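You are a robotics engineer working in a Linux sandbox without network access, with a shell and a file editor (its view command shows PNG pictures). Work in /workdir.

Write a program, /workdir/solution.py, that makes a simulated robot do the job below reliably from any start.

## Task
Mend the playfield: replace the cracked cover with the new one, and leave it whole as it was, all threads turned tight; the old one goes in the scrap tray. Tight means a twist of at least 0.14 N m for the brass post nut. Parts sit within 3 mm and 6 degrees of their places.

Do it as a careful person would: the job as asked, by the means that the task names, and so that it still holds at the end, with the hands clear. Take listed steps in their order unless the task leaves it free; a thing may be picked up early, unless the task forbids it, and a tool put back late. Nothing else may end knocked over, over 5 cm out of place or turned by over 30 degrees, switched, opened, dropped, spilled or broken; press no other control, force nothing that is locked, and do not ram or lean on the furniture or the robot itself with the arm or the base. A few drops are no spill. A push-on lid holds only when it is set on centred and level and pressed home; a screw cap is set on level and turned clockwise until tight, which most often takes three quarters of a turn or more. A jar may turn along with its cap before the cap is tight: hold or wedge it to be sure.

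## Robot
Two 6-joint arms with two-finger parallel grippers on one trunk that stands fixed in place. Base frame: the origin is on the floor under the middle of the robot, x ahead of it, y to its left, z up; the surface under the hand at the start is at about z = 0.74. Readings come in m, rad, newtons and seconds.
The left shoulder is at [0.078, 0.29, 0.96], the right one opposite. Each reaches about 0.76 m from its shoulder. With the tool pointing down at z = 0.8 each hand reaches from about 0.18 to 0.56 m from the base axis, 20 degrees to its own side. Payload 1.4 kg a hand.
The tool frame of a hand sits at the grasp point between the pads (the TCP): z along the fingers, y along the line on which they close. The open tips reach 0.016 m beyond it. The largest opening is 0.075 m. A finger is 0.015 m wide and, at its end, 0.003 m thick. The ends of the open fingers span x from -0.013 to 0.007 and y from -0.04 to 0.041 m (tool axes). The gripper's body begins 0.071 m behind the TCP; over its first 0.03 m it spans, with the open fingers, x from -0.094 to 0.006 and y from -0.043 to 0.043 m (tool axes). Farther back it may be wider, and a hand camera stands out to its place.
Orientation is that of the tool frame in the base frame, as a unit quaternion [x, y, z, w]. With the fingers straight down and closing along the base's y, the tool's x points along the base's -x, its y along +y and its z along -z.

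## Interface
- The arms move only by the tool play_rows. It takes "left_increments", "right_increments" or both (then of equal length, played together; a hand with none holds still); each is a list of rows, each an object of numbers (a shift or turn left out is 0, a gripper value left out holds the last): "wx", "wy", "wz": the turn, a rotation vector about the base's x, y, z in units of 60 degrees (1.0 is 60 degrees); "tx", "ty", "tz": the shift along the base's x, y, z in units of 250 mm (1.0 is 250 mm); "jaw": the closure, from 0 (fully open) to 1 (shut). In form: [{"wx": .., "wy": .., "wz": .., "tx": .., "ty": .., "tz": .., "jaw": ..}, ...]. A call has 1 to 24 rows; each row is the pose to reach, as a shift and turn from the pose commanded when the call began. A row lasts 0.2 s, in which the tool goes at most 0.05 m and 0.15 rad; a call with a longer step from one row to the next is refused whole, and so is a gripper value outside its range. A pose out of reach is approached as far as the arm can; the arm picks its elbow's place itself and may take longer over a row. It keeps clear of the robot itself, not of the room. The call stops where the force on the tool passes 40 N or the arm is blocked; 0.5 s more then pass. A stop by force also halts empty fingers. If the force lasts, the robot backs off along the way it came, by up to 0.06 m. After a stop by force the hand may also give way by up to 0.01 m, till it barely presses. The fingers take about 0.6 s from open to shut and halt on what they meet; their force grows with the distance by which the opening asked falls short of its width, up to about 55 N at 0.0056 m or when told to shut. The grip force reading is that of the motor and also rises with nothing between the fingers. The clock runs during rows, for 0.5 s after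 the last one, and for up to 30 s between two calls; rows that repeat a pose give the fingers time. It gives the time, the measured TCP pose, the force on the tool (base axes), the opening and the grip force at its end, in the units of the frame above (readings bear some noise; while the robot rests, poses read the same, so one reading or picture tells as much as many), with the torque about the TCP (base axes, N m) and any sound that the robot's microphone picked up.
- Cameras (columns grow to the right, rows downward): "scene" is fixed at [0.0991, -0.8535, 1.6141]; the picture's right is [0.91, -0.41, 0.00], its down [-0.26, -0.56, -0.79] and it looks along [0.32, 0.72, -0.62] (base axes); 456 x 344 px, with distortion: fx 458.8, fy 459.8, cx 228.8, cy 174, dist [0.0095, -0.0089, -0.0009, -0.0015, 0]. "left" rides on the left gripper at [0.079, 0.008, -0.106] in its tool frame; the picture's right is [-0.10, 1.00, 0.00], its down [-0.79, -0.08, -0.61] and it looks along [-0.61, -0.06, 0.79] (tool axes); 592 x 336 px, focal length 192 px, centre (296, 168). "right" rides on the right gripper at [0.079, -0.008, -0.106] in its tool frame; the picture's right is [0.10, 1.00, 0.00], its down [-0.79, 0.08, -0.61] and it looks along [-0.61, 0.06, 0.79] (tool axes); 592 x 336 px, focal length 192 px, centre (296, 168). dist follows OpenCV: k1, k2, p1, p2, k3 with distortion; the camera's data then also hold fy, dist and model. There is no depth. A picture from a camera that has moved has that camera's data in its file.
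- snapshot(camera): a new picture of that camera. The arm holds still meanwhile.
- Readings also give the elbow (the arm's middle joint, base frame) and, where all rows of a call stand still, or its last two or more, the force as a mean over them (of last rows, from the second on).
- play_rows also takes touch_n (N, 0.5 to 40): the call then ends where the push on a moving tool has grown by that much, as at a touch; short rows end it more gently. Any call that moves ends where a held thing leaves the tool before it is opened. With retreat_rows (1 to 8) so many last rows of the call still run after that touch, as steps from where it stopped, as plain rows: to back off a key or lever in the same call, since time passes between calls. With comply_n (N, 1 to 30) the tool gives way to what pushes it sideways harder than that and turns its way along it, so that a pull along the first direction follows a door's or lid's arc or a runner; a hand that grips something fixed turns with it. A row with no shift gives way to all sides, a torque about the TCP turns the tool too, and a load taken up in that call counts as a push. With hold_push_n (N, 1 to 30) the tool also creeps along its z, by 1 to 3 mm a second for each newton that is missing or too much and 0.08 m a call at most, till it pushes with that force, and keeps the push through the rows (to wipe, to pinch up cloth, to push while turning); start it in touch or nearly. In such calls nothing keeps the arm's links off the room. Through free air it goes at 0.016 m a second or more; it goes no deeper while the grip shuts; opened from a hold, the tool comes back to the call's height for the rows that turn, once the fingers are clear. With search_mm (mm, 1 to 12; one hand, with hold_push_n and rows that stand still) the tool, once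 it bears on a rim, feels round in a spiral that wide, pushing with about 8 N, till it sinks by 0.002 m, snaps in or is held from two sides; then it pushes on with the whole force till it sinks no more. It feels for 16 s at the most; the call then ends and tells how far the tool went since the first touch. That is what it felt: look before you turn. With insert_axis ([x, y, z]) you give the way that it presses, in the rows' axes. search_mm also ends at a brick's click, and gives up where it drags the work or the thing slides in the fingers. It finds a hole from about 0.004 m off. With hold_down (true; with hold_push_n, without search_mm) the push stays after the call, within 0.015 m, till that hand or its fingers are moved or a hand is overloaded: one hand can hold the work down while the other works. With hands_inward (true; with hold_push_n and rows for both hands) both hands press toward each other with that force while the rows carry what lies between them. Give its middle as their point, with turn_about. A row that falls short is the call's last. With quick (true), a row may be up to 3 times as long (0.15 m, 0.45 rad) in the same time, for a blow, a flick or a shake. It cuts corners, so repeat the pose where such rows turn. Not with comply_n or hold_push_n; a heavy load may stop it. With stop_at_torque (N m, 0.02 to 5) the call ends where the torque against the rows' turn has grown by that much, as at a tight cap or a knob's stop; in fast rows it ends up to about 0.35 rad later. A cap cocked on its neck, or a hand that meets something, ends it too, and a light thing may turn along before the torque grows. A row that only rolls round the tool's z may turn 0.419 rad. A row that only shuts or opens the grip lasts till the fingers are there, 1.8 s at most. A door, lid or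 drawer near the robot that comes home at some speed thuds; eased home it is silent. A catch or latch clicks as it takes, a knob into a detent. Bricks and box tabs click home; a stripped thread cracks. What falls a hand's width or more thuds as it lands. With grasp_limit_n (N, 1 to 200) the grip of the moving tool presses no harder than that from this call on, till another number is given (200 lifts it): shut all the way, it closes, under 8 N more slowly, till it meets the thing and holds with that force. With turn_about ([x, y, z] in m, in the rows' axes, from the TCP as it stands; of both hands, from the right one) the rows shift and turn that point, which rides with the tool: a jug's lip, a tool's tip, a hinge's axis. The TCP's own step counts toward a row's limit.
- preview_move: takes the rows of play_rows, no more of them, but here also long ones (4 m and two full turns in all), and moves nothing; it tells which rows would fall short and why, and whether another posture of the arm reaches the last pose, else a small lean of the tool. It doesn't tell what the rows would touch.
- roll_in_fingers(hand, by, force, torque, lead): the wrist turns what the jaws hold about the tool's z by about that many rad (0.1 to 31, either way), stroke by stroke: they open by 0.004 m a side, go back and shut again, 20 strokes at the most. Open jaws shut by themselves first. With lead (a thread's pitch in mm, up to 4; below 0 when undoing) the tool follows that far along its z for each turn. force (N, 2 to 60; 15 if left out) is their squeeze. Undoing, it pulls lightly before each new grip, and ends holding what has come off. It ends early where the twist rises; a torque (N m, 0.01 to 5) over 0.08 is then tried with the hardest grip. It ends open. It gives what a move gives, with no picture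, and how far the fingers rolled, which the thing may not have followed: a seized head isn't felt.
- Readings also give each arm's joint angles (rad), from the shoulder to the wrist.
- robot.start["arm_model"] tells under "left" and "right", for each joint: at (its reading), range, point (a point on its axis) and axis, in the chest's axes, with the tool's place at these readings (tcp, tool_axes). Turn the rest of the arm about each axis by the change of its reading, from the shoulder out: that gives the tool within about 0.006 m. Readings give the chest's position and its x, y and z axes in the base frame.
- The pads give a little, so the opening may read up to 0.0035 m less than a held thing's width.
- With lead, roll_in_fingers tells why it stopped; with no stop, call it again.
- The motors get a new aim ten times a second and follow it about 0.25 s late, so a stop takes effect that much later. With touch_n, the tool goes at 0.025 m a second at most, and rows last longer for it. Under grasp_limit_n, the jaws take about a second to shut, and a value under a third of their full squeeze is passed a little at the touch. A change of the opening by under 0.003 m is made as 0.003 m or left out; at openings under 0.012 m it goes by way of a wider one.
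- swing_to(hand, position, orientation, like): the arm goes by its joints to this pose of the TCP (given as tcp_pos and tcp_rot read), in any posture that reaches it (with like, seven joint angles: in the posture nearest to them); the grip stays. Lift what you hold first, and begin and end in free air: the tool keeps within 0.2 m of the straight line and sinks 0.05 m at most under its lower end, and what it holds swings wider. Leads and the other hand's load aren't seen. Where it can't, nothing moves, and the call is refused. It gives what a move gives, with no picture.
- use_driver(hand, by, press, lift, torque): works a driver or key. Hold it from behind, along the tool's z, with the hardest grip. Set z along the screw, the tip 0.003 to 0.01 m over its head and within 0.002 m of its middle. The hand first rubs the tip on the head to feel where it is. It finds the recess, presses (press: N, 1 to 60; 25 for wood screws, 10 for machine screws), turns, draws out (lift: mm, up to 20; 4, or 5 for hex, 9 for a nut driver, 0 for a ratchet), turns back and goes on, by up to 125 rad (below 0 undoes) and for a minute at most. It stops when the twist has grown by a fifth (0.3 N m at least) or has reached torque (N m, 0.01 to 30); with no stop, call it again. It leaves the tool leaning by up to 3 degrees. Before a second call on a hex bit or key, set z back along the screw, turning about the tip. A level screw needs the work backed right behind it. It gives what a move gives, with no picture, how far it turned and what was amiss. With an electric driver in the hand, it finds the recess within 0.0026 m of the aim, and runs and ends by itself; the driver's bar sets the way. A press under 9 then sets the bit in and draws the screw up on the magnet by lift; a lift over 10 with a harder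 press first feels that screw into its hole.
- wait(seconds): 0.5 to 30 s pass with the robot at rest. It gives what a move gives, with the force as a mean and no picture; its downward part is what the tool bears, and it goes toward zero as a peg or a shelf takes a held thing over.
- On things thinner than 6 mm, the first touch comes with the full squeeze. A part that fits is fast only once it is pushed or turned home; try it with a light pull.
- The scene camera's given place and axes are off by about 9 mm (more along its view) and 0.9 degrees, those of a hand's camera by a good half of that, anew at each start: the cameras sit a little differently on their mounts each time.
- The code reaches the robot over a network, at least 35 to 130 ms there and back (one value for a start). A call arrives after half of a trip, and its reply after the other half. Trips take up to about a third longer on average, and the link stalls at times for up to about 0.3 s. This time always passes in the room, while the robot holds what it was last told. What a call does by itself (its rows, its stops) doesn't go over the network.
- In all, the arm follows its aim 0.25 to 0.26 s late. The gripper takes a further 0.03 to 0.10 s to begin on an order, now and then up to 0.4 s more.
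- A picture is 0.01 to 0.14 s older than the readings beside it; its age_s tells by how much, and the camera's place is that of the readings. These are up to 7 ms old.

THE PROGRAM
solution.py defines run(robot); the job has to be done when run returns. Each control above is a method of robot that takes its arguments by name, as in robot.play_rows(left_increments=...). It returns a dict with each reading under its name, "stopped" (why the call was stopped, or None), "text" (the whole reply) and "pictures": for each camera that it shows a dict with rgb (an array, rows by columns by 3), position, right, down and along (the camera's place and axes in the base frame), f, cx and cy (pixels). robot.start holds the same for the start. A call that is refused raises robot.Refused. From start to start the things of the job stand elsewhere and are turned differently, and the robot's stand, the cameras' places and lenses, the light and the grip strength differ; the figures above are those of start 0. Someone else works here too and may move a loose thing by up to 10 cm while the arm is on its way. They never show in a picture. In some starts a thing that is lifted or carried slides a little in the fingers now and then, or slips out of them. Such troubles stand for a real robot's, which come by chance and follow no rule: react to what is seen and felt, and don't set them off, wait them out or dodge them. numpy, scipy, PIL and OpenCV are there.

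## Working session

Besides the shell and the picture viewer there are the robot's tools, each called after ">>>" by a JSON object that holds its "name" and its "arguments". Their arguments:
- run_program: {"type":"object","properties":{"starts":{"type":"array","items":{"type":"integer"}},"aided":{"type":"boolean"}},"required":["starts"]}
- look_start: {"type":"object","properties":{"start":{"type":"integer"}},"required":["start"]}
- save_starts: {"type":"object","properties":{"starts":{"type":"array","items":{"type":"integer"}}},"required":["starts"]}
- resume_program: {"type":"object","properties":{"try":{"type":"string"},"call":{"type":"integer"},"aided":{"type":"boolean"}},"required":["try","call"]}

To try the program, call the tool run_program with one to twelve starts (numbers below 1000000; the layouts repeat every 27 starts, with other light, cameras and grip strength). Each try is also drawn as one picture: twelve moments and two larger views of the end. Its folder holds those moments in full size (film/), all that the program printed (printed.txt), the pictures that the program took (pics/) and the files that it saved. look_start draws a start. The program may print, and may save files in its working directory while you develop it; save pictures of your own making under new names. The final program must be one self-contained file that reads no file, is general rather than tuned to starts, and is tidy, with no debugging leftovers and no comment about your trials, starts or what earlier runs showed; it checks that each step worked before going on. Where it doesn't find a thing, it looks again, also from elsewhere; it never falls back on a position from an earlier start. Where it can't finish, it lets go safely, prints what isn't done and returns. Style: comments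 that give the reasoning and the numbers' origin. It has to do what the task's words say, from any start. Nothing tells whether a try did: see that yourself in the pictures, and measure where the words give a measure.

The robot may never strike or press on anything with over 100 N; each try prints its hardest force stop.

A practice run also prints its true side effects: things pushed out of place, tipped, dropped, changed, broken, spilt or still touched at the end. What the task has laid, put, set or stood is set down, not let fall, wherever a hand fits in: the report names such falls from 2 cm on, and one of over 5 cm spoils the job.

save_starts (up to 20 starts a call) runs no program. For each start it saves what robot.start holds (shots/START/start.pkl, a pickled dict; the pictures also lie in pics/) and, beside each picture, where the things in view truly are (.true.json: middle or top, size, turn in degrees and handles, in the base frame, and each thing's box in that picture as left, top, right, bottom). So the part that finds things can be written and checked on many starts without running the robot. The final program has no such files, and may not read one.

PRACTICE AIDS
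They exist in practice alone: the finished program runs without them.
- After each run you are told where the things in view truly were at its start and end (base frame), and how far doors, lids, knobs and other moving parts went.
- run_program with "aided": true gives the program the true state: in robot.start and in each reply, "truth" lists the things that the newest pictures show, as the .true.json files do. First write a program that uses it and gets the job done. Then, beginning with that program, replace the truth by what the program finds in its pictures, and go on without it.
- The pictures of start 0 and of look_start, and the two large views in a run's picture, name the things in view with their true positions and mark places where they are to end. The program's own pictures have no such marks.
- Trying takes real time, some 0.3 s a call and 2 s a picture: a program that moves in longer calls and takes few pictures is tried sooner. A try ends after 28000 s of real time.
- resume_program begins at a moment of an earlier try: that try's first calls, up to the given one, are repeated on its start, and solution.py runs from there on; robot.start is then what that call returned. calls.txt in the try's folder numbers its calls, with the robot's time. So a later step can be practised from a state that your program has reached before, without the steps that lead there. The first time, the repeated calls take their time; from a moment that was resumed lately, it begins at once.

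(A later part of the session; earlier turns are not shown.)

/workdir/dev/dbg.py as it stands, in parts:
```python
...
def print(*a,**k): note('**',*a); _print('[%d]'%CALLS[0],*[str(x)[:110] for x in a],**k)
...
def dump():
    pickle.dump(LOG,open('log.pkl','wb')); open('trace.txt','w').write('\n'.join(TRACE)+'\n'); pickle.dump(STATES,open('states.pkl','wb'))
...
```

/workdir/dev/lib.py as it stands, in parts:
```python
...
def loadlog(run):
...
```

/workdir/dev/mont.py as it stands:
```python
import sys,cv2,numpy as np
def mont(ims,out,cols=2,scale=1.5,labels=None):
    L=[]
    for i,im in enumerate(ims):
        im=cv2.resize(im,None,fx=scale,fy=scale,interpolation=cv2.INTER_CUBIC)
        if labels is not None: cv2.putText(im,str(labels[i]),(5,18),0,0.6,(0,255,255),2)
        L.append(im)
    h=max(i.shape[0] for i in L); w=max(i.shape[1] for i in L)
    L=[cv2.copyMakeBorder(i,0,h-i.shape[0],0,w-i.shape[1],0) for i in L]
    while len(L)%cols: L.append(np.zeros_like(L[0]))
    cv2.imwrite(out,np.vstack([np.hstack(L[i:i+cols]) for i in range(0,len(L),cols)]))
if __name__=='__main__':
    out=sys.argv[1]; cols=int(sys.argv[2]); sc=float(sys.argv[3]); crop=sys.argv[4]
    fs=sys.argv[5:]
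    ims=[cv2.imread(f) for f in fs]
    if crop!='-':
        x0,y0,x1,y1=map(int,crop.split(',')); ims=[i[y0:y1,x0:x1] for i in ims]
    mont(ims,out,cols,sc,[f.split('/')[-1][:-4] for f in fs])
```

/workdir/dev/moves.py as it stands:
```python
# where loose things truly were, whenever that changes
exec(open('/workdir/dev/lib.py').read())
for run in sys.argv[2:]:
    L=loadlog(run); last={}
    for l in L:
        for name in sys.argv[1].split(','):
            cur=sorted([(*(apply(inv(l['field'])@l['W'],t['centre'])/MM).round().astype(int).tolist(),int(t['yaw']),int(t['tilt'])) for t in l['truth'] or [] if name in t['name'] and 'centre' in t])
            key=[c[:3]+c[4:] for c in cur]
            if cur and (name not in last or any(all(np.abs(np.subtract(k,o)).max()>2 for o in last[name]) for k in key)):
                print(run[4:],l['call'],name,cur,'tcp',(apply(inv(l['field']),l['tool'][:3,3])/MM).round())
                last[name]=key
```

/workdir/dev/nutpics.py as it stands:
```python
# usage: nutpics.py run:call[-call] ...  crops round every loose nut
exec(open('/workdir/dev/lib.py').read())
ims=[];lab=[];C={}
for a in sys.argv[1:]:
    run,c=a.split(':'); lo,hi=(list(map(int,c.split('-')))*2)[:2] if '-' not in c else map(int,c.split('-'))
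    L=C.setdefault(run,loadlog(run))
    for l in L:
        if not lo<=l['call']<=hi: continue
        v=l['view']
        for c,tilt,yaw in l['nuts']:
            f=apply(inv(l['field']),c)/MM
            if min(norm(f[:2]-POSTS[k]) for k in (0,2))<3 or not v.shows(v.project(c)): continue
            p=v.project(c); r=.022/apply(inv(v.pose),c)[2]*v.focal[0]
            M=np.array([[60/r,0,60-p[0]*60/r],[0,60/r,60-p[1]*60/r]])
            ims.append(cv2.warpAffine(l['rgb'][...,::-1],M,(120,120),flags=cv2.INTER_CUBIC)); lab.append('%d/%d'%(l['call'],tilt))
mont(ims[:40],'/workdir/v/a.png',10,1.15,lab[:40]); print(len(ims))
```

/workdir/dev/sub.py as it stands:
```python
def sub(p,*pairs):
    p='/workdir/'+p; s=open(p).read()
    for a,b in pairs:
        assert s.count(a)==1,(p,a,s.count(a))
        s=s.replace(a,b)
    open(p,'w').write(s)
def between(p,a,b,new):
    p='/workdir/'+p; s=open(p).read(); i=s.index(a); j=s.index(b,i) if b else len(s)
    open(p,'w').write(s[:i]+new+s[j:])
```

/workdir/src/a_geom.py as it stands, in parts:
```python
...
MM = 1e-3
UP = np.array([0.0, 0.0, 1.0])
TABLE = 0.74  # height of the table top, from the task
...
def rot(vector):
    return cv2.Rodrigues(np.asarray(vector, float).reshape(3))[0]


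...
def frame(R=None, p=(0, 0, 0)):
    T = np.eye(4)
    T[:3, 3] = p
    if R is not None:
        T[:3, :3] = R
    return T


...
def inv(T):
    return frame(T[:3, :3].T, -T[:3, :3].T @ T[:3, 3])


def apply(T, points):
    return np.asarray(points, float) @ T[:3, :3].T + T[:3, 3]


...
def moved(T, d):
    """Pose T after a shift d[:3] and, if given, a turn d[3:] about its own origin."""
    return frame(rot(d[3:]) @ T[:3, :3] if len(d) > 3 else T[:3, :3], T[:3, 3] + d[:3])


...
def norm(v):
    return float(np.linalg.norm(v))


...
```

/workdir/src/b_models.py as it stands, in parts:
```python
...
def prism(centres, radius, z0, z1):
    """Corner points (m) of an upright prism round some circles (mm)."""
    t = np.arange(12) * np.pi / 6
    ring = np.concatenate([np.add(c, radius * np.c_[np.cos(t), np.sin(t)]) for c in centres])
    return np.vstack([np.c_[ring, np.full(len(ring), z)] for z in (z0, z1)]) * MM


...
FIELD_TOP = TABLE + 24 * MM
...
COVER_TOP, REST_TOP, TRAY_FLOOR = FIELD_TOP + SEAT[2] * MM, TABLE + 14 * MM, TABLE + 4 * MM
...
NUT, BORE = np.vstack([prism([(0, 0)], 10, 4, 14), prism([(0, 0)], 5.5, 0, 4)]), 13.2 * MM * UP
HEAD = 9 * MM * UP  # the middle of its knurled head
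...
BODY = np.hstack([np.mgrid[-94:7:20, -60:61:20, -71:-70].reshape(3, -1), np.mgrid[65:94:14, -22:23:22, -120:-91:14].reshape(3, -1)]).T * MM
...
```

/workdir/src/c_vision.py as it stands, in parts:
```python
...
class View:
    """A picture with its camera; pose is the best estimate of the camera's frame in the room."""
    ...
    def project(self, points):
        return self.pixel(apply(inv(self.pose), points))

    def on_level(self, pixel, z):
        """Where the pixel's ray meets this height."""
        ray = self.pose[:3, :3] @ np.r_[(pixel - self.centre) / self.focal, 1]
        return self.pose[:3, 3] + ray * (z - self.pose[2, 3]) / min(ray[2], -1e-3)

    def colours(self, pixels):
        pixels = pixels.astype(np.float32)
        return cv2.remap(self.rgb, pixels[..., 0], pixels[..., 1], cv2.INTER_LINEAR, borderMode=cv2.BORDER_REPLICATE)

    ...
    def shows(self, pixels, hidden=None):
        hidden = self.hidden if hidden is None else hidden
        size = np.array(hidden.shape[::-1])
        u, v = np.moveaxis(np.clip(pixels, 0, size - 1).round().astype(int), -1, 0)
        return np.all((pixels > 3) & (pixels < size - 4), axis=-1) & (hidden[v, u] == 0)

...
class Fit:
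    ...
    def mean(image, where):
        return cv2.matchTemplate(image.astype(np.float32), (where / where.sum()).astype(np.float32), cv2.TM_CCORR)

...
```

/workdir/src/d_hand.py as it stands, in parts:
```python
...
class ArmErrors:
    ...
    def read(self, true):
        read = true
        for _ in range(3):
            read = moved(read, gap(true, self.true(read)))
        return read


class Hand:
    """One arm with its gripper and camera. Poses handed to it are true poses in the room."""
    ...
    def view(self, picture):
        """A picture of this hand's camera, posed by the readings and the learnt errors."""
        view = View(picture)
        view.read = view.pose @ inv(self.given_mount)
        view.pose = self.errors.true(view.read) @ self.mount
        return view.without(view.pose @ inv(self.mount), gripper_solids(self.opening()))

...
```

```bash
cd /workdir; for r in runs/017_*; do echo $r; grep -E 'benches|placed|gripped|!!' $r/trace.txt | sed -E 's/ t[0-9]+\]/]/' | cut -c1-130 | sed -z 's/\(gripped [0-9.]*\)\n/\1 /g'; done; python3 dev/moves.py brass 017_start135 | tail -4 | cut -c1-150
```

```text
runs/017_start130
[56] benches 2
[63] gripped 0.019 [69] placed tilt 0 yaw 99 -> 0 167.000 [-102. -182.  -17.] off [-2.6  1.1  1. ]
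[86] gripped 0.018 [92] placed tilt 75 yaw -81 -> 90 -172.000 [-104. -178.  -14.] off [1.8 1.7 0.6]
[109] gripped 0.019 [115] placed tilt 165 yaw -81 -> 180 169.000 [-102. -181.  -17.] off [-1.5  1.6 -1.3]
[134] gripped 0.018 [140] placed tilt 105 yaw 99 -> 90 -172.000 [-103. -181.  -14.] off [-1.2  0.7 -0.5]
[159] gripped 0.018 [165] placed tilt 15 yaw 99 -> 0 175.000 [-100. -181.  -17.] off [-1.6  0.6 -0.2]
[182] gripped 0.019 [188] placed tilt 45 yaw 99 -> 90 -157.000 [-107. -187.  -14.] off [-8.8  6.5  1.8]
[205] gripped 0.019 [211] placed tilt 135 yaw 99 -> 180 -116.000 [-112. -179.  -17.] off [-1.8 13.5 -4. ]
runs/017_start132
[54] benches 5
[65] gripped 0.019 [71] placed tilt 0 yaw 103 -> 0 158.000 [  57. -180.  -17.] off [-0.8  2.6  1. ]
[88] gripped 0.019 [94] placed tilt 45 yaw -80 -> 46 168.000 [  54. -182.  -15.] off [-2.5  4.   0.8]
[109] gripped 0.019 [115] placed tilt 91 yaw -80 -> 90 -170.000 [  55. -184.  -14.] off [-4.5  2.6  0.9]
[132] gripped 0.018 [138] placed tilt 165 yaw -80 -> 180 -157.000 [  51. -180.  -17.] off [-1.7  8.1 -1.3]
[161] gripped 0.019 [167] placed tilt 105 yaw -80 -> 0 170.000 [  37. -180.  -17.] off [-4.5 20.7 -3.5]
[184] gripped 0.018 [190] placed tilt 75 yaw 100 -> 90 -172.000 [  57. -179.  -14.] off [-0.2  4.5  0.6]
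runs/017_start133
[54] benches 13
[69] gripped 0.018 [75] placed tilt 0 yaw -110 -> 0 -41.000 [-261. -129.  -17.] off [0.8 1.2 1. ]
[90] gripped 0.019 [96] placed tilt 75 yaw 70 -> 90 -25.000 [-257. -125.  -14.] off [6.7 0.5 0.6]
[104] !! play_rows ['right hand out of reach, approached as far as the arm can: row 23 (row 23: the arm would meet the other arm; 
[105] !! play_rows ['right hand out of reach, approached as far as the arm can: row 1 (row 1: the arm would meet the other arm; sh
[106] !! play_rows ['right hand out of reach, approached as far as the arm can: row 1 (row 1: the arm would meet the other arm; sh
[116] gripped 0.000 runs/017_start135
[56] benches 13
[63] gripped 0.019 [69] placed tilt 0 yaw 101 -> 0 172.000 [-261. -179.  -17.] off [0.7 1.6 1. ]
[86] gripped 0.019 [92] placed tilt 75 yaw -79 -> 90 -169.000 [-265. -178.  -14.] off [1.2 3.2 0.6]
[109] gripped 0.019 [115] placed tilt 165 yaw -79 -> 166 -117.000 [-267. -179.  -15.] off [-0.1  6.1  0.7]
[133] gripped 0.000 runs/017_start138
[56] benches 35
[65] gripped 0.019 [71] placed tilt 0 yaw -119 -> 0 -65.000 [-101. -182.  -17.] off [-2.5  0.1  1. ]
[88] gripped 0.019 [94] placed tilt 45 yaw 58 -> 0 -62.000 [ -95. -188.  -17.] off [-5.8 -5.4 -1.2]
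[111] gripped 0.019 [117] placed tilt 45 yaw 58 -> 45 -54.000 [ -99. -181.  -15.] off [0.3 0.5 0.8]
[136] gripped 0.019 [142] placed tilt 120 yaw 58 -> 90 165.000 [-101. -201.  -14.] off [-19.7  -1.2  -1.2]
[163] gripped 0.019 [169] placed tilt 15 yaw 58 -> 0 -135.000 [ -98. -184.  -17.] off [-3.3 -2.4 -0.2]
[170] !! play_rows ["left hand out of reach, approached as far as the arm can: row 3 (row 3: the arm would meet the robot's body; 
[171] !! play_rows ["left hand out of reach, approached as far as the arm can: row 1 (row 1: the arm would meet the robot's body; 
[172] !! play_rows ["left hand out of reach, approached as far as the arm can: row 1 (row 1: the arm would meet the robot's body; 
[174] !! play_rows ["left hand out of reach, approached as far as the arm can: row 1 (row 1: the arm would meet the robot's body; 
[175] !! play_rows ["left hand out of reach, approached as far as the arm can: row 1 (row 1: the arm would meet the robot's body; 
[176] !! play_rows ["left hand out of reach, approached as far as the arm can: row 1 (row 1: the arm would meet the robot's body; 
[178] !! play_rows ["left hand out of reach, approached as far as the arm can: row 1 (row 1: the arm would meet the robot's body; 
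[193] gripped 0.019 [199] placed tilt 75 yaw -122 -> 90 148.000 [ -99. -181.  -14.] off [-1.6 -2.5  0.6]
[200] !! play_rows ["left hand out of reach, approached as far as the arm can: row 3 (row 3: the arm would meet the robot's body; 
[201] !! play_rows ["left hand out of reach, approached as far as the arm can: row 1 (row 1: the arm would meet the robot's body; 
[202] !! play_rows ["left hand out of reach, approached as far as the arm can: row 1 (row 1: the arm would meet the robot's body; 
[204] !! play_rows ["left hand out of reach, approached as far as the arm can: row 1 (row 1: the arm would meet the robot's body; 
[205] !! play_rows ["left hand out of reach, approached as far as the arm can: row 1 (row 1: the arm would meet the robot's body; 
[206] !! play_rows ["left hand out of reach, approached as far as the arm can: row 1 (row 1: the arm would meet the robot's body; 
runs/017_start145
[56] benches 49
[63] gripped 0.019 [69] placed tilt 0 yaw 66 -> 0 124.000 [ -20. -177.  -17.] off [2.8 0.3 1. ]
[84] gripped 0.019 [90] placed tilt 45 yaw -111 -> 45 133.000 [ -22. -182.  -15.] off [-2.8 -0.2  0.8]
[105] gripped 0.019 [111] placed tilt 90 yaw -111 -> 90 158.000 [ -28. -185.  -14.] off [-6.9  5.5  1. ]
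[126] gripped 0.019 [132] placed tilt 165 yaw -111 -> 166 144.000 [ -22. -179.  -15.] off [0.6 1.9 0.7]
[147] gripped 0.019 [153] placed tilt 91 yaw -111 -> 90 158.000 [ -21. -180.  -14.] off [-0.9 -0.5  0.9]
[168] gripped 0.019 [174] placed tilt 15 yaw -111 -> 0 175.000 [ -26. -177.  -17.] off [ 1.7  5.8 -0.2]
start135 88 brass [(-266, -179, -2, -173, 75), (-52, 60, 39, -78, 0)] tcp [-253. -181.    8.]
start135 92 brass [(-265, -178, -14, -169, 90), (-52, 60, 39, -78, 0)] tcp [-259. -181.   27.]
start135 111 brass [(-262, -179, -4, -118, 164), (-52, 60, 39, -78, 0)] tcp [-253. -180.    5.]
start135 115 brass [(-267, -179, -15, -117, 166), (-52, 60, 39, -78, 0)] tcp [-258. -181.   25.]
```

```bash
cd /workdir; python3 - <<'E'
exec(open('/workdir/dev/lib.py').read())
L=loadlog('017_start135')
for l in L:
    if l['call']>=111: print(l['call'],l['side'],l['tag'][:8],l['n'],(apply(inv(l['field']),l['tool'][:3,3])/MM).round(),[((apply(inv(l['field']),n[0])/MM).round(),n[1]) for n in l['nuts'] if apply(inv(l['field']),n[0])[0]<-.1])
E
python3 dev/nutpics.py 017_start145:90-174 017_start130:92-100
```

```text
111 left move 0 [-253. -180.    5.] [(array([-262., -179.,   -4.]), 164)]
115 left move 77 [-258. -181.   25.] [(array([-267., -179.,  -15.]), 166)]
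117 left inspect  0 [-270. -181.   35.] [(array([-267., -179.,  -15.]), 166)]
119 left inspect  0 [-265. -175.   35.] [(array([-267., -179.,  -15.]), 166)]
121 left inspect  219 [-267. -177.   34.] [(array([-267., -179.,  -15.]), 166)]
124 right lookout  0 [-291. -201.   92.] [(array([-267., -179.,  -15.]), 166)]
128 left move 0 [-274. -179.   29.] [(array([-267., -179.,  -15.]), 166)]
130 left move 0 [-273. -179.    6.] [(array([-267., -179.,  -15.]), 166)]
132 left move 0 [-273. -178.   -7.] [(array([-267., -179.,  -15.]), 166)]
41
```

View /workdir/v/a.png

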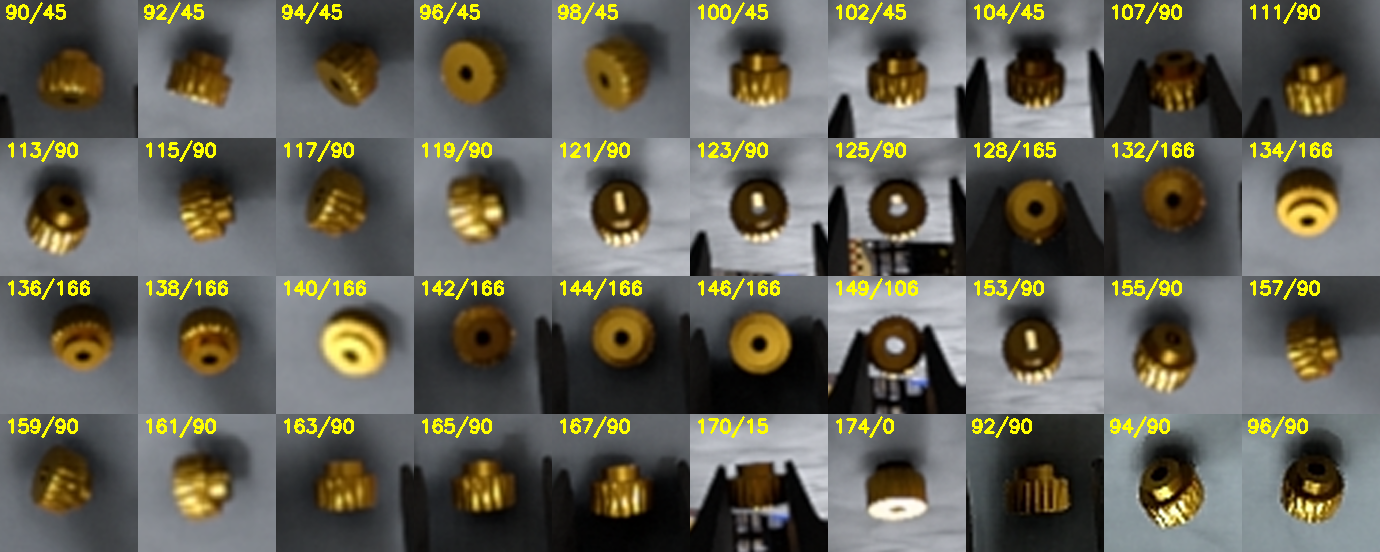

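```bash
cd /workdir
cat > dev/nutm.py <<'E'
def resting_nut(foot, tilt, yaw):
    T = frame(rot([0, 0, yaw]) @ rot([0, tilt, 0]))
    return frame(T[:3, :3], foot - np.r_[apply(T, HEAD)[:2], apply(T, NUT)[:, 2].min()])
RESTS=[(0,0),(np.pi,0)]+[(t,y) for t in (np.pi/4,np.pi/2) for y in np.arange(24)*np.pi/12]
SIDE,FACE,HOLE=1,2,3
def disc(r,z0,z1=None): return prism([(0,0)],r,z0,z0 if z1 is None else z1)
PAR=dict(s0=.08,s1=.35,wb=2.,wf=1.)
def match_nut(view, poses, reach=0.012):
    cell=0.7*MM; half=22; margin=round(reach/cell)
    centre=apply(poses[0],HEAD); middle=view.project(centre)
    zoom=apply(inv(view.pose),centre)[2]/view.focal[0]/cell
    g=np.arange(-half-margin,half+margin+1)/zoom
    pixels=np.stack(np.meshgrid(g,g),-1)+middle
    seen=view.shows(pixels).astype(np.float32); colours=view.colours(pixels)
    r,gr,b=np.moveaxis(colours,-1,0)
    hue,sat=(gr-b)/np.maximum(r-b,1),(r-b)/(r+4)
    brass=np.clip((sat-.6)/.1,-1,1); brass[(hue<.2)|(hue>1.05)]=-1; brass[r>240]=np.maximum(brass[r>240],0)
    bright=np.log(colours.mean(-1)+10)
    def total(im,mask): return cv2.matchTemplate((im*seen).astype(np.float32),mask.astype(np.float32),cv2.TM_CCORR)
    out=[]
    for pose in poses:
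        z=apply(inv(pose),view.pose[:3,3])[2]/MM
        parts=[(disc(6,0,4),SIDE),(disc(10,4,14),SIDE)]
        if z>14: parts+=[(disc(10,14),FACE),(disc(2.5,13.6),HOLE)]
        if z<4: parts=[parts[1],(disc(10,4),FACE),parts[0]]
        if z<0: parts+=[(disc(6,0),FACE),(disc(2.5,.4),HOLE)]
        labels=np.zeros((2*half+1,)*2,np.uint8)
        for part,label in parts:
            c=(view.project(apply(pose,part))-middle)*zoom+half
            cv2.fillConvexPoly(labels,cv2.convexHull((c*8).round().astype(np.int32)),label,shift=3)
        face=cv2.erode((labels==FACE).astype(np.uint8),np.ones((3,3),np.uint8)); hole=labels==HOLE
        score=total(brass,(labels>0)&~hole)
        if face.sum()>10:
            area=total(1,face)+1e-3; mean=total(bright,face)/area; var=np.maximum(total(bright**2,face)/area-mean**2,0)
            score+=PAR['wf']*area*np.log(PAR['s1']/np.sqrt(var+PAR['s0']**2))
            ha=total(1,hole)+1e-3
            score+=PAR['wb']*ha*np.clip(np.abs(mean-total(bright,hole)/ha)/.5,0,1.5)
        v,u=np.unravel_index(score.argmax(),score.shape)
        head=apply(pose,HEAD); p=view.project(head)+(np.array([u,v])-margin)/zoom
        out.append((score.max()*(cell/MM)**2,moved(pose,view.on_level(p,head[2])-head)))
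    return out
E
cat > dev/t13.py <<'E'
exec(open('/workdir/dev/lib.py').read()); exec(open('/workdir/dev/nutm.py').read())
import os
if os.path.exists('/tmp/groups.pkl'): G=pickle.load(open('/tmp/groups.pkl','rb'))
else:
    G=[]
    def nutat(l,near):
        c,t,_=min(l['nuts'],key=lambda n:norm(n[0]-near)); return c,t
    for run in sorted(glob.glob('/workdir/runs/017_*')):
        run=run.split('/')[-1]; cur=None
        for l in loadlog(run):
            if l['tag'].startswith(('inspect','lookout')):
                t,y=map(float,l['tag'].split()[1:]); c,_=nutat(l,l['tool'][:3,3])
                if cur is None: cur=dict(name=run[9:]+':%d'%l['call'],tilt=t,yaw=y,views=[],c=c,z=TABLE); G.append(cur)
                cur['views'].append(l['view'].__dict__)
            else: cur=None
    for run,calls in (('014_start7',(279,281,285,283)),('014_start10',(288,290,294,292)),('014_start7',(316,318,324,322)),('015_start104',(178,180,184,182)),('015_start101',None),('015_start107',None),('015_start109',None),('015_start111',None),('015_start103',None)):
        L=loadlog(run)
        if calls is None:
            k=[i for i,l in enumerate(L) if l['tag']=='put_nut_on'][0]; calls=[l['call'] for l in L[k:k+5]]; calls=[calls[i] for i in (1,2,4,3)]
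        ls=[[l for l in L if l['call']==c][0] for c in calls]
        c,t=min([(n[0],n[1]) for n in ls[2]['nuts']],key=lambda n:norm(n[0]-ls[2]['tool'][:3,3]))
        G.append(dict(name=run[9:]+':%d'%calls[0],tilt=np.radians(t),yaw=0,views=[l['view'].__dict__ for l in ls],c=c,z=COVER_TOP if c[2]>.79 else FIELD_TOP))
    pickle.dump(G,open('/tmp/groups.pkl','wb'))
for a in sys.argv[1:]: PAR[a.split('=')[0]]=float(a.split('=')[1])
def mk(d): v=View.__new__(View); v.__dict__.update(d); return v
bad=0
for g in G:
    poses=[resting_nut(np.r_[g['c'][:2],g['z']],*r) for r in RESTS]
    M=[match_nut(mk(d),poses,.016) for d in g['views']]; S=np.array([[m[0] for m in ms] for ms in M])
    ax=rot([0,0,g['yaw']])@rot([0,g['tilt'],0])@UP; err=np.degrees([np.arccos(np.clip(p[:3,2]@ax,-1,1)) for p in poses])
    tot=S[:3].sum(0); k=tot.argmax(); good=err<35
    e=[(apply(ms[k][1],[0,0,.007])-g['c'])[:2]/MM for ms in M]
    print('%-8s t%3.0f err %3.0f margin %4.0f'%(g['name'],np.degrees(g['tilt']),err[k],tot[good].max()-tot[~good].max()),'best',S.max(1).round().astype(int),'single',err[S.argmax(1)].round().astype(int),'off',np.linalg.norm(e,axis=1).round().astype(int))
E
python3 dev/t13.py
```

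```text
130:71   t  0 err   0 margin  432 best [296 245 389 501] single [0 0 0 0] off [3 1 2 2]
130:94   t 90 err   6 margin   67 best [148 161 156 291] single [6 9 9 9] off [2 1 1 3]
130:117  t180 err   0 margin  101 best [141 153 281 268] single [  0 135   0   0] off [1 2 3 2]
130:142  t 90 err   9 margin  137 best [158 259 107 229] single [ 6  9  9 45] off [1 1 1 2]
130:167  t  0 err   0 margin  395 best [262 233 396 596] single [0 0 0 0] off [1 1 2 2]
130:190  t 90 err  21 margin   42 best [155 276 108 169] single [134  21   6  96] off [1 1 2 3]
130:213  t180 err   0 margin   75 best [ 49 125 306 362] single [  0 135   0   0] off [1 1 3 2]
132:73   t  0 err   0 margin  276 best [286 449 507 672] single [0 0 0 0] off [2 0 3 1]
132:96   t 46 err   7 margin  126 best [170 287 393 193] single [7 3 7 3] off [2 1 4 2]
132:117  t 90 err   5 margin   58 best [169 277 146   1] single [130   5  10  90] off [2 1 3 3]
132:140  t180 err   0 margin  139 best [202 296 344 205] single [  0   0 180   0] off [2 1 4 2]
132:169  t  0 err   0 margin  222 best [286 420 421 638] single [0 0 0 0] off [2 1 3 1]
132:192  t 90 err   5 margin  218 best [259 337 111 227] single [ 5  5 10 90] off [2 1 2 1]
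133:77   t  0 err   0 margin  176 best [363 272 445 535] single [  0 180   0   0] off [3 1 2 1]
133:98   t 90 err  10 margin   34 best [162 177 272 219] single [ 25  97  90 100] off [ 3  2  5 14]
135:71   t  0 err   0 margin  221 best [207 378 441 335] single [0 0 0 0] off [2 2 0 1]
135:94   t 90 err   4 margin   68 best [164 149 114 149] single [101  11  11 116] off [1 2 1 5]
135:117  t166 err  14 margin  168 best [119 247 260 430] single [14 14 14 14] off [2 2 3 2]
138:73   t  0 err   0 margin  297 best [311 385 373 309] single [0 0 0 0] off [1 2 1 2]
138:96   t  0 err   0 margin  251 best [290 342 351 605] single [0 0 0 0] off [1 2 1 3]
138:119  t 45 err   9 margin  253 best [406 314  68 166] single [9 1 9 1] off [1 2 0 1]
138:144  t 90 err  90 margin  -27 best [148 135 122  27] single [89 90 90 90] off [ 6  5  2 22]
138:173  t  0 err   0 margin  214 best [256 273 411 381] single [0 0 0 0] off [2 2 2 1]
138:203  t 90 err   2 margin  138 best [395 387 183 317] single [ 2 13 45  2] off [1 2 0 2]
145:71   t  0 err   0 margin  496 best [396 417 454 263] single [0 0 0 0] off [6 1 2 2]
145:92   t 45 err   6 margin  215 best [111 234 549 352] single [ 4  6 17  6] off [4 1 2 1]
145:113  t 90 err  46 margin  -20 best [125 145 224  37] single [49 24 66 90] off [5 2 2 3]
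145:134  t166 err  14 margin   18 best [238 236 290 160] single [ 14 166 166 166] off [2 4 2 2]
145:155  t 90 err  45 margin  -35 best [130 137 209  78] single [45  9 66 90] off [4 1 1 3]
145:176  t  0 err   0 margin  476 best [365 398 447 351] single [0 0 0 0] off [6 1 1 2]
7:279    t180 err   0 margin  132 best [276 232 279 258] single [ 0  0  0 90] off [1 1 1 1]
10:288   t180 err   0 margin  129 best [251 233 287 220] single [ 90   0   0 135] off [3 1 2 2]
7:316    t  0 err   0 margin  140 best [381 362 268 510] single [ 0  0 45  0] off [ 1  1 14  2]
104:178  t  0 err   0 margin  286 best [565 412 391 403] single [0 0 0 0] off [1 1 1 0]
101:177  t  0 err   0 margin  279 best [573 435 471 433] single [ 0  0 90  0] off [1 2 1 1]
107:153  t  0 err   0 margin  114 best [569 360 424 433] single [ 0  0 45  0] off [1 2 1 1]
109:158  t  0 err   0 margin   51 best [551 304 397 436] single [ 0  0 45  0] off [0 2 1 1]
111:151  t  0 err   0 margin  126 best [493 102 368 374] single [ 0 90  0  0] off [1 3 1 1]
103:175  t  0 err   0 margin  245 best [544 427 493 425] single [ 0  0 90  0] off [ 1  2 23  1]
```

```bash
cd /workdir; cat > dev/t14.py <<'E'
exec(open('/workdir/dev/lib.py').read()); exec(open('/workdir/dev/nutm.py').read())
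G=pickle.load(open('/tmp/groups.pkl','rb')); ims=[]
def mk(d): v=View.__new__(View); v.__dict__.update(d); return v
for g in G:
    if g['name'] not in sys.argv[1:]: continue
    poses=[resting_nut(np.r_[g['c'][:2],g['z']],*r) for r in RESTS]; V=[mk(d) for d in g['views'][:3]]
    M=[match_nut(v,poses,.016) for v in V]; k=np.array([[m[0] for m in ms] for ms in M]).sum(0).argmax()
    for v,ms in zip(V,M):
        T=ms[k][1]; p=v.project(apply(T,HEAD)); z=5; A=np.array([[z,0,100-p[0]*z],[0,z,100-p[1]*z]])
        im=cv2.warpAffine(v.rgb,A,(200,200),flags=cv2.INTER_CUBIC).clip(0,255); r,gr,b=np.moveaxis(im,-1,0)
        s=np.clip((r-b)/(r+4),0,1)*255; im=np.ascontiguousarray(im[...,::-1].astype(np.uint8))
        for part in (disc(6,0,4),disc(10,4,14)): cv2.polylines(im,[cv2.convexHull(((v.project(apply(T,part))-p)*z+100).round().astype(np.int32))],True,(0,255,0),1)
        ims+=[im,cv2.applyColorMap(s.astype(np.uint8),cv2.COLORMAP_JET)]
mont(ims,'/workdir/v/a.png',6,1)
E
python3 dev/t14.py 138:144 145:113 145:134 133:98
```

```text
(no output)
```

View /workdir/v/a.png

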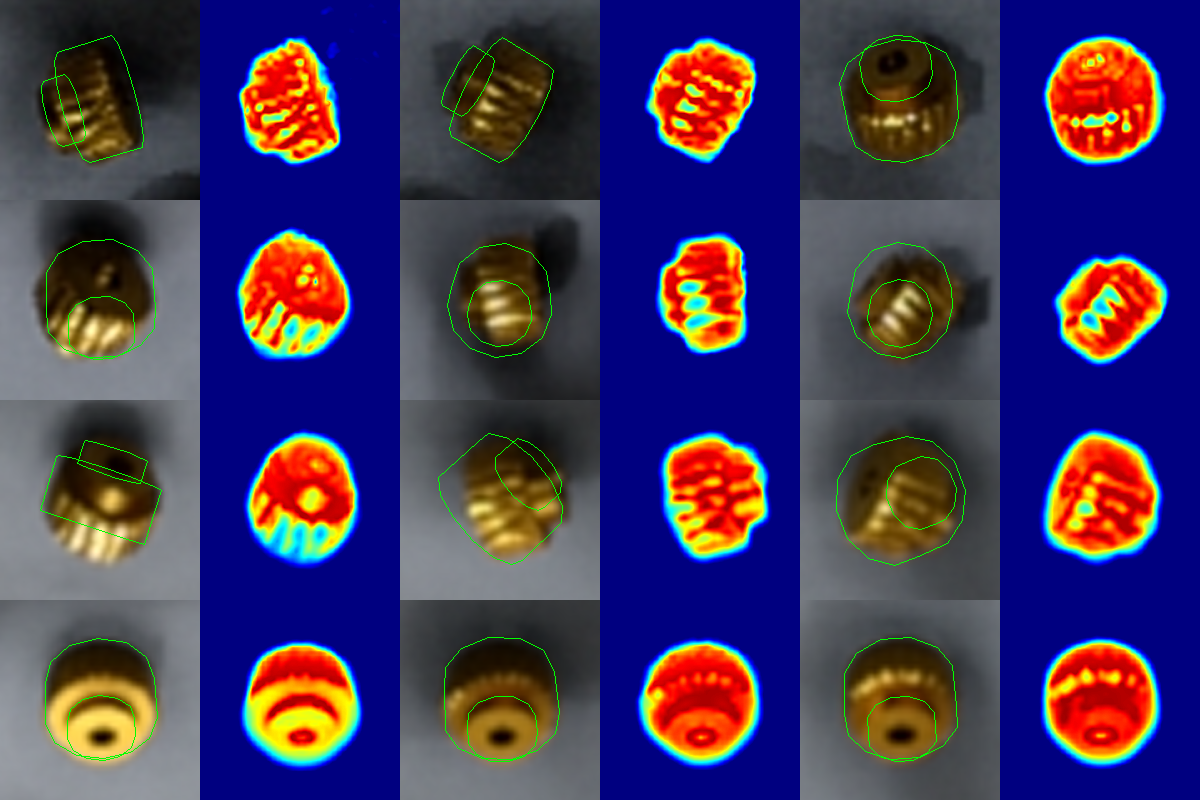

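```bash
cd /workdir; python3 - <<'E'
exec(open('dev/sub.py').read())
sub('dev/nutm.py',("""    brass=np.clip((sat-.6)/.1,-1,1); brass[(hue<.2)|(hue>1.05)]=-1; brass[r>240]=np.maximum(brass[r>240],0)
""","""    sat=sat*((hue>.2)&(hue<1.1)); far=np.hypot(*np.meshgrid(g,g))*zoom>half
    thr=np.clip(np.percentile(sat[far],85)+PAR['dt'],PAR['lo'],.62)
    brass=np.clip((sat-thr)/.1,-1,1); brass[r>240]=np.maximum(brass[r>240],0)
    brass=cv2.morphologyEx(brass,cv2.MORPH_CLOSE,cv2.getStructuringElement(cv2.MORPH_ELLIPSE,(int(PAR['k']),)*2))
"""),("PAR=dict(","PAR=dict(dt=.2,lo=.4,k=5,ws=1,"),("score=total(brass,(labels>0)&~hole)","score=PAR['ws']*total(brass,labels>0)"))
E
cat > dev/t13s.sh <<'E'
echo -n "$@: "; python3 dev/t13.py $@ | awk '{for(i=1;i<=NF;i++) if($i=="margin") print $(i+1),$1}' | sort -n | head -9 | tr '\n' ' '; echo
E
for a in "ws=1" "ws=2" "ws=2 wb=4" "ws=2 lo=.5" "ws=2 lo=.3" "ws=3 wb=6" "ws=2 k=1" "ws=2 wb=4 s0=.12"; do bash dev/t13s.sh $a & [ $(jobs -r | wc -l) -ge 2 ] && wait; done 2>&1; wait
```

```text
ws=1: ws=2: 22 138:144 27 145:113 28 145:155 58 133:98 71 132:117 74 109:158 82 130:190 96 145:134 100 135:94 
66 145:113 76 145:155 77 138:144 91 132:117 95 130:190 96 7:279 98 10:288 100 109:158 104 130:213 
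ws=2 wb=4: ws=2 lo=.5: 3 145:155 37 145:113 49 130:213 50 138:144 60 130:117 62 130:190 76 109:158 89 130:94 91 132:117 
-31 138:144 -12 132:117 52 145:155 56 145:113 81 109:158 111 130:190 114 130:94 120 111:151 127 133:98 
ws=2 lo=.3: ws=3 wb=6: -109 132:117 -92 138:144 74 109:158 78 145:155 88 145:113 96 111:151 108 130:94 139 130:190 140 130:142 
71 132:117 82 138:144 84 145:113 94 145:155 96 7:279 98 10:288 119 109:158 122 130:190 134 130:94 
ws=2 k=1: ws=2 wb=4 s0=.12: -27 138:144 -9 132:117 55 109:158 60 145:155 63 145:113 73 111:151 100 130:190 116 130:94 126 107:153 
55 145:155 66 145:113 77 138:144 92 132:117 93 130:190 94 130:213 98 10:288 98 7:279 101 109:158 
```

```bash
cd /workdir && cat mk.sh && wc -l src/*.py dev/*.py
```

```text
#!/bin/bash
cat src/[a-y]_*.py dev/dbg.py $@ > solution.py; python3 -m py_compile solution.py
   152 src/a_geom.py
   188 src/b_models.py
   302 src/c_vision.py
   260 src/d_hand.py
   165 src/e_wrench.py
   479 src/f_job.py
    85 dev/base.py
    96 dev/dbg.py
    13 dev/e1.py
    10 dev/e10.py
    37 dev/e11.py
    16 dev/e2.py
    16 dev/e3.py
    14 dev/e4.py
    34 dev/e5.py
    24 dev/e6.py
    24 dev/e7.py
    15 dev/e8.py
    19 dev/e9.py
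     6 dev/fake.py
    29 dev/lib.py
     4 dev/main.py
    49 dev/models0.py
    18 dev/mont.py
    11 dev/moves.py
    44 dev/nutm.py
    16 dev/nutpics.py
    12 dev/r1.py
    23 dev/r2.py
    10 dev/s1.py
    11 dev/show.py
     9 dev/sub.py
    14 dev/t1.py
    14 dev/t10.py
    15 dev/t11.py
    12 dev/t12.py
    33 dev/t13.py
    14 dev/t14.py
    20 dev/t2.py
    10 dev/t3.py
    16 dev/t4.py
    30 dev/t5.py
    12 dev/t6.py
    27 dev/t7.py
    12 dev/t8.py
    11 dev/t9.py
   113 dev/track.py
    26 dev/vis0.py
  2570 total
```

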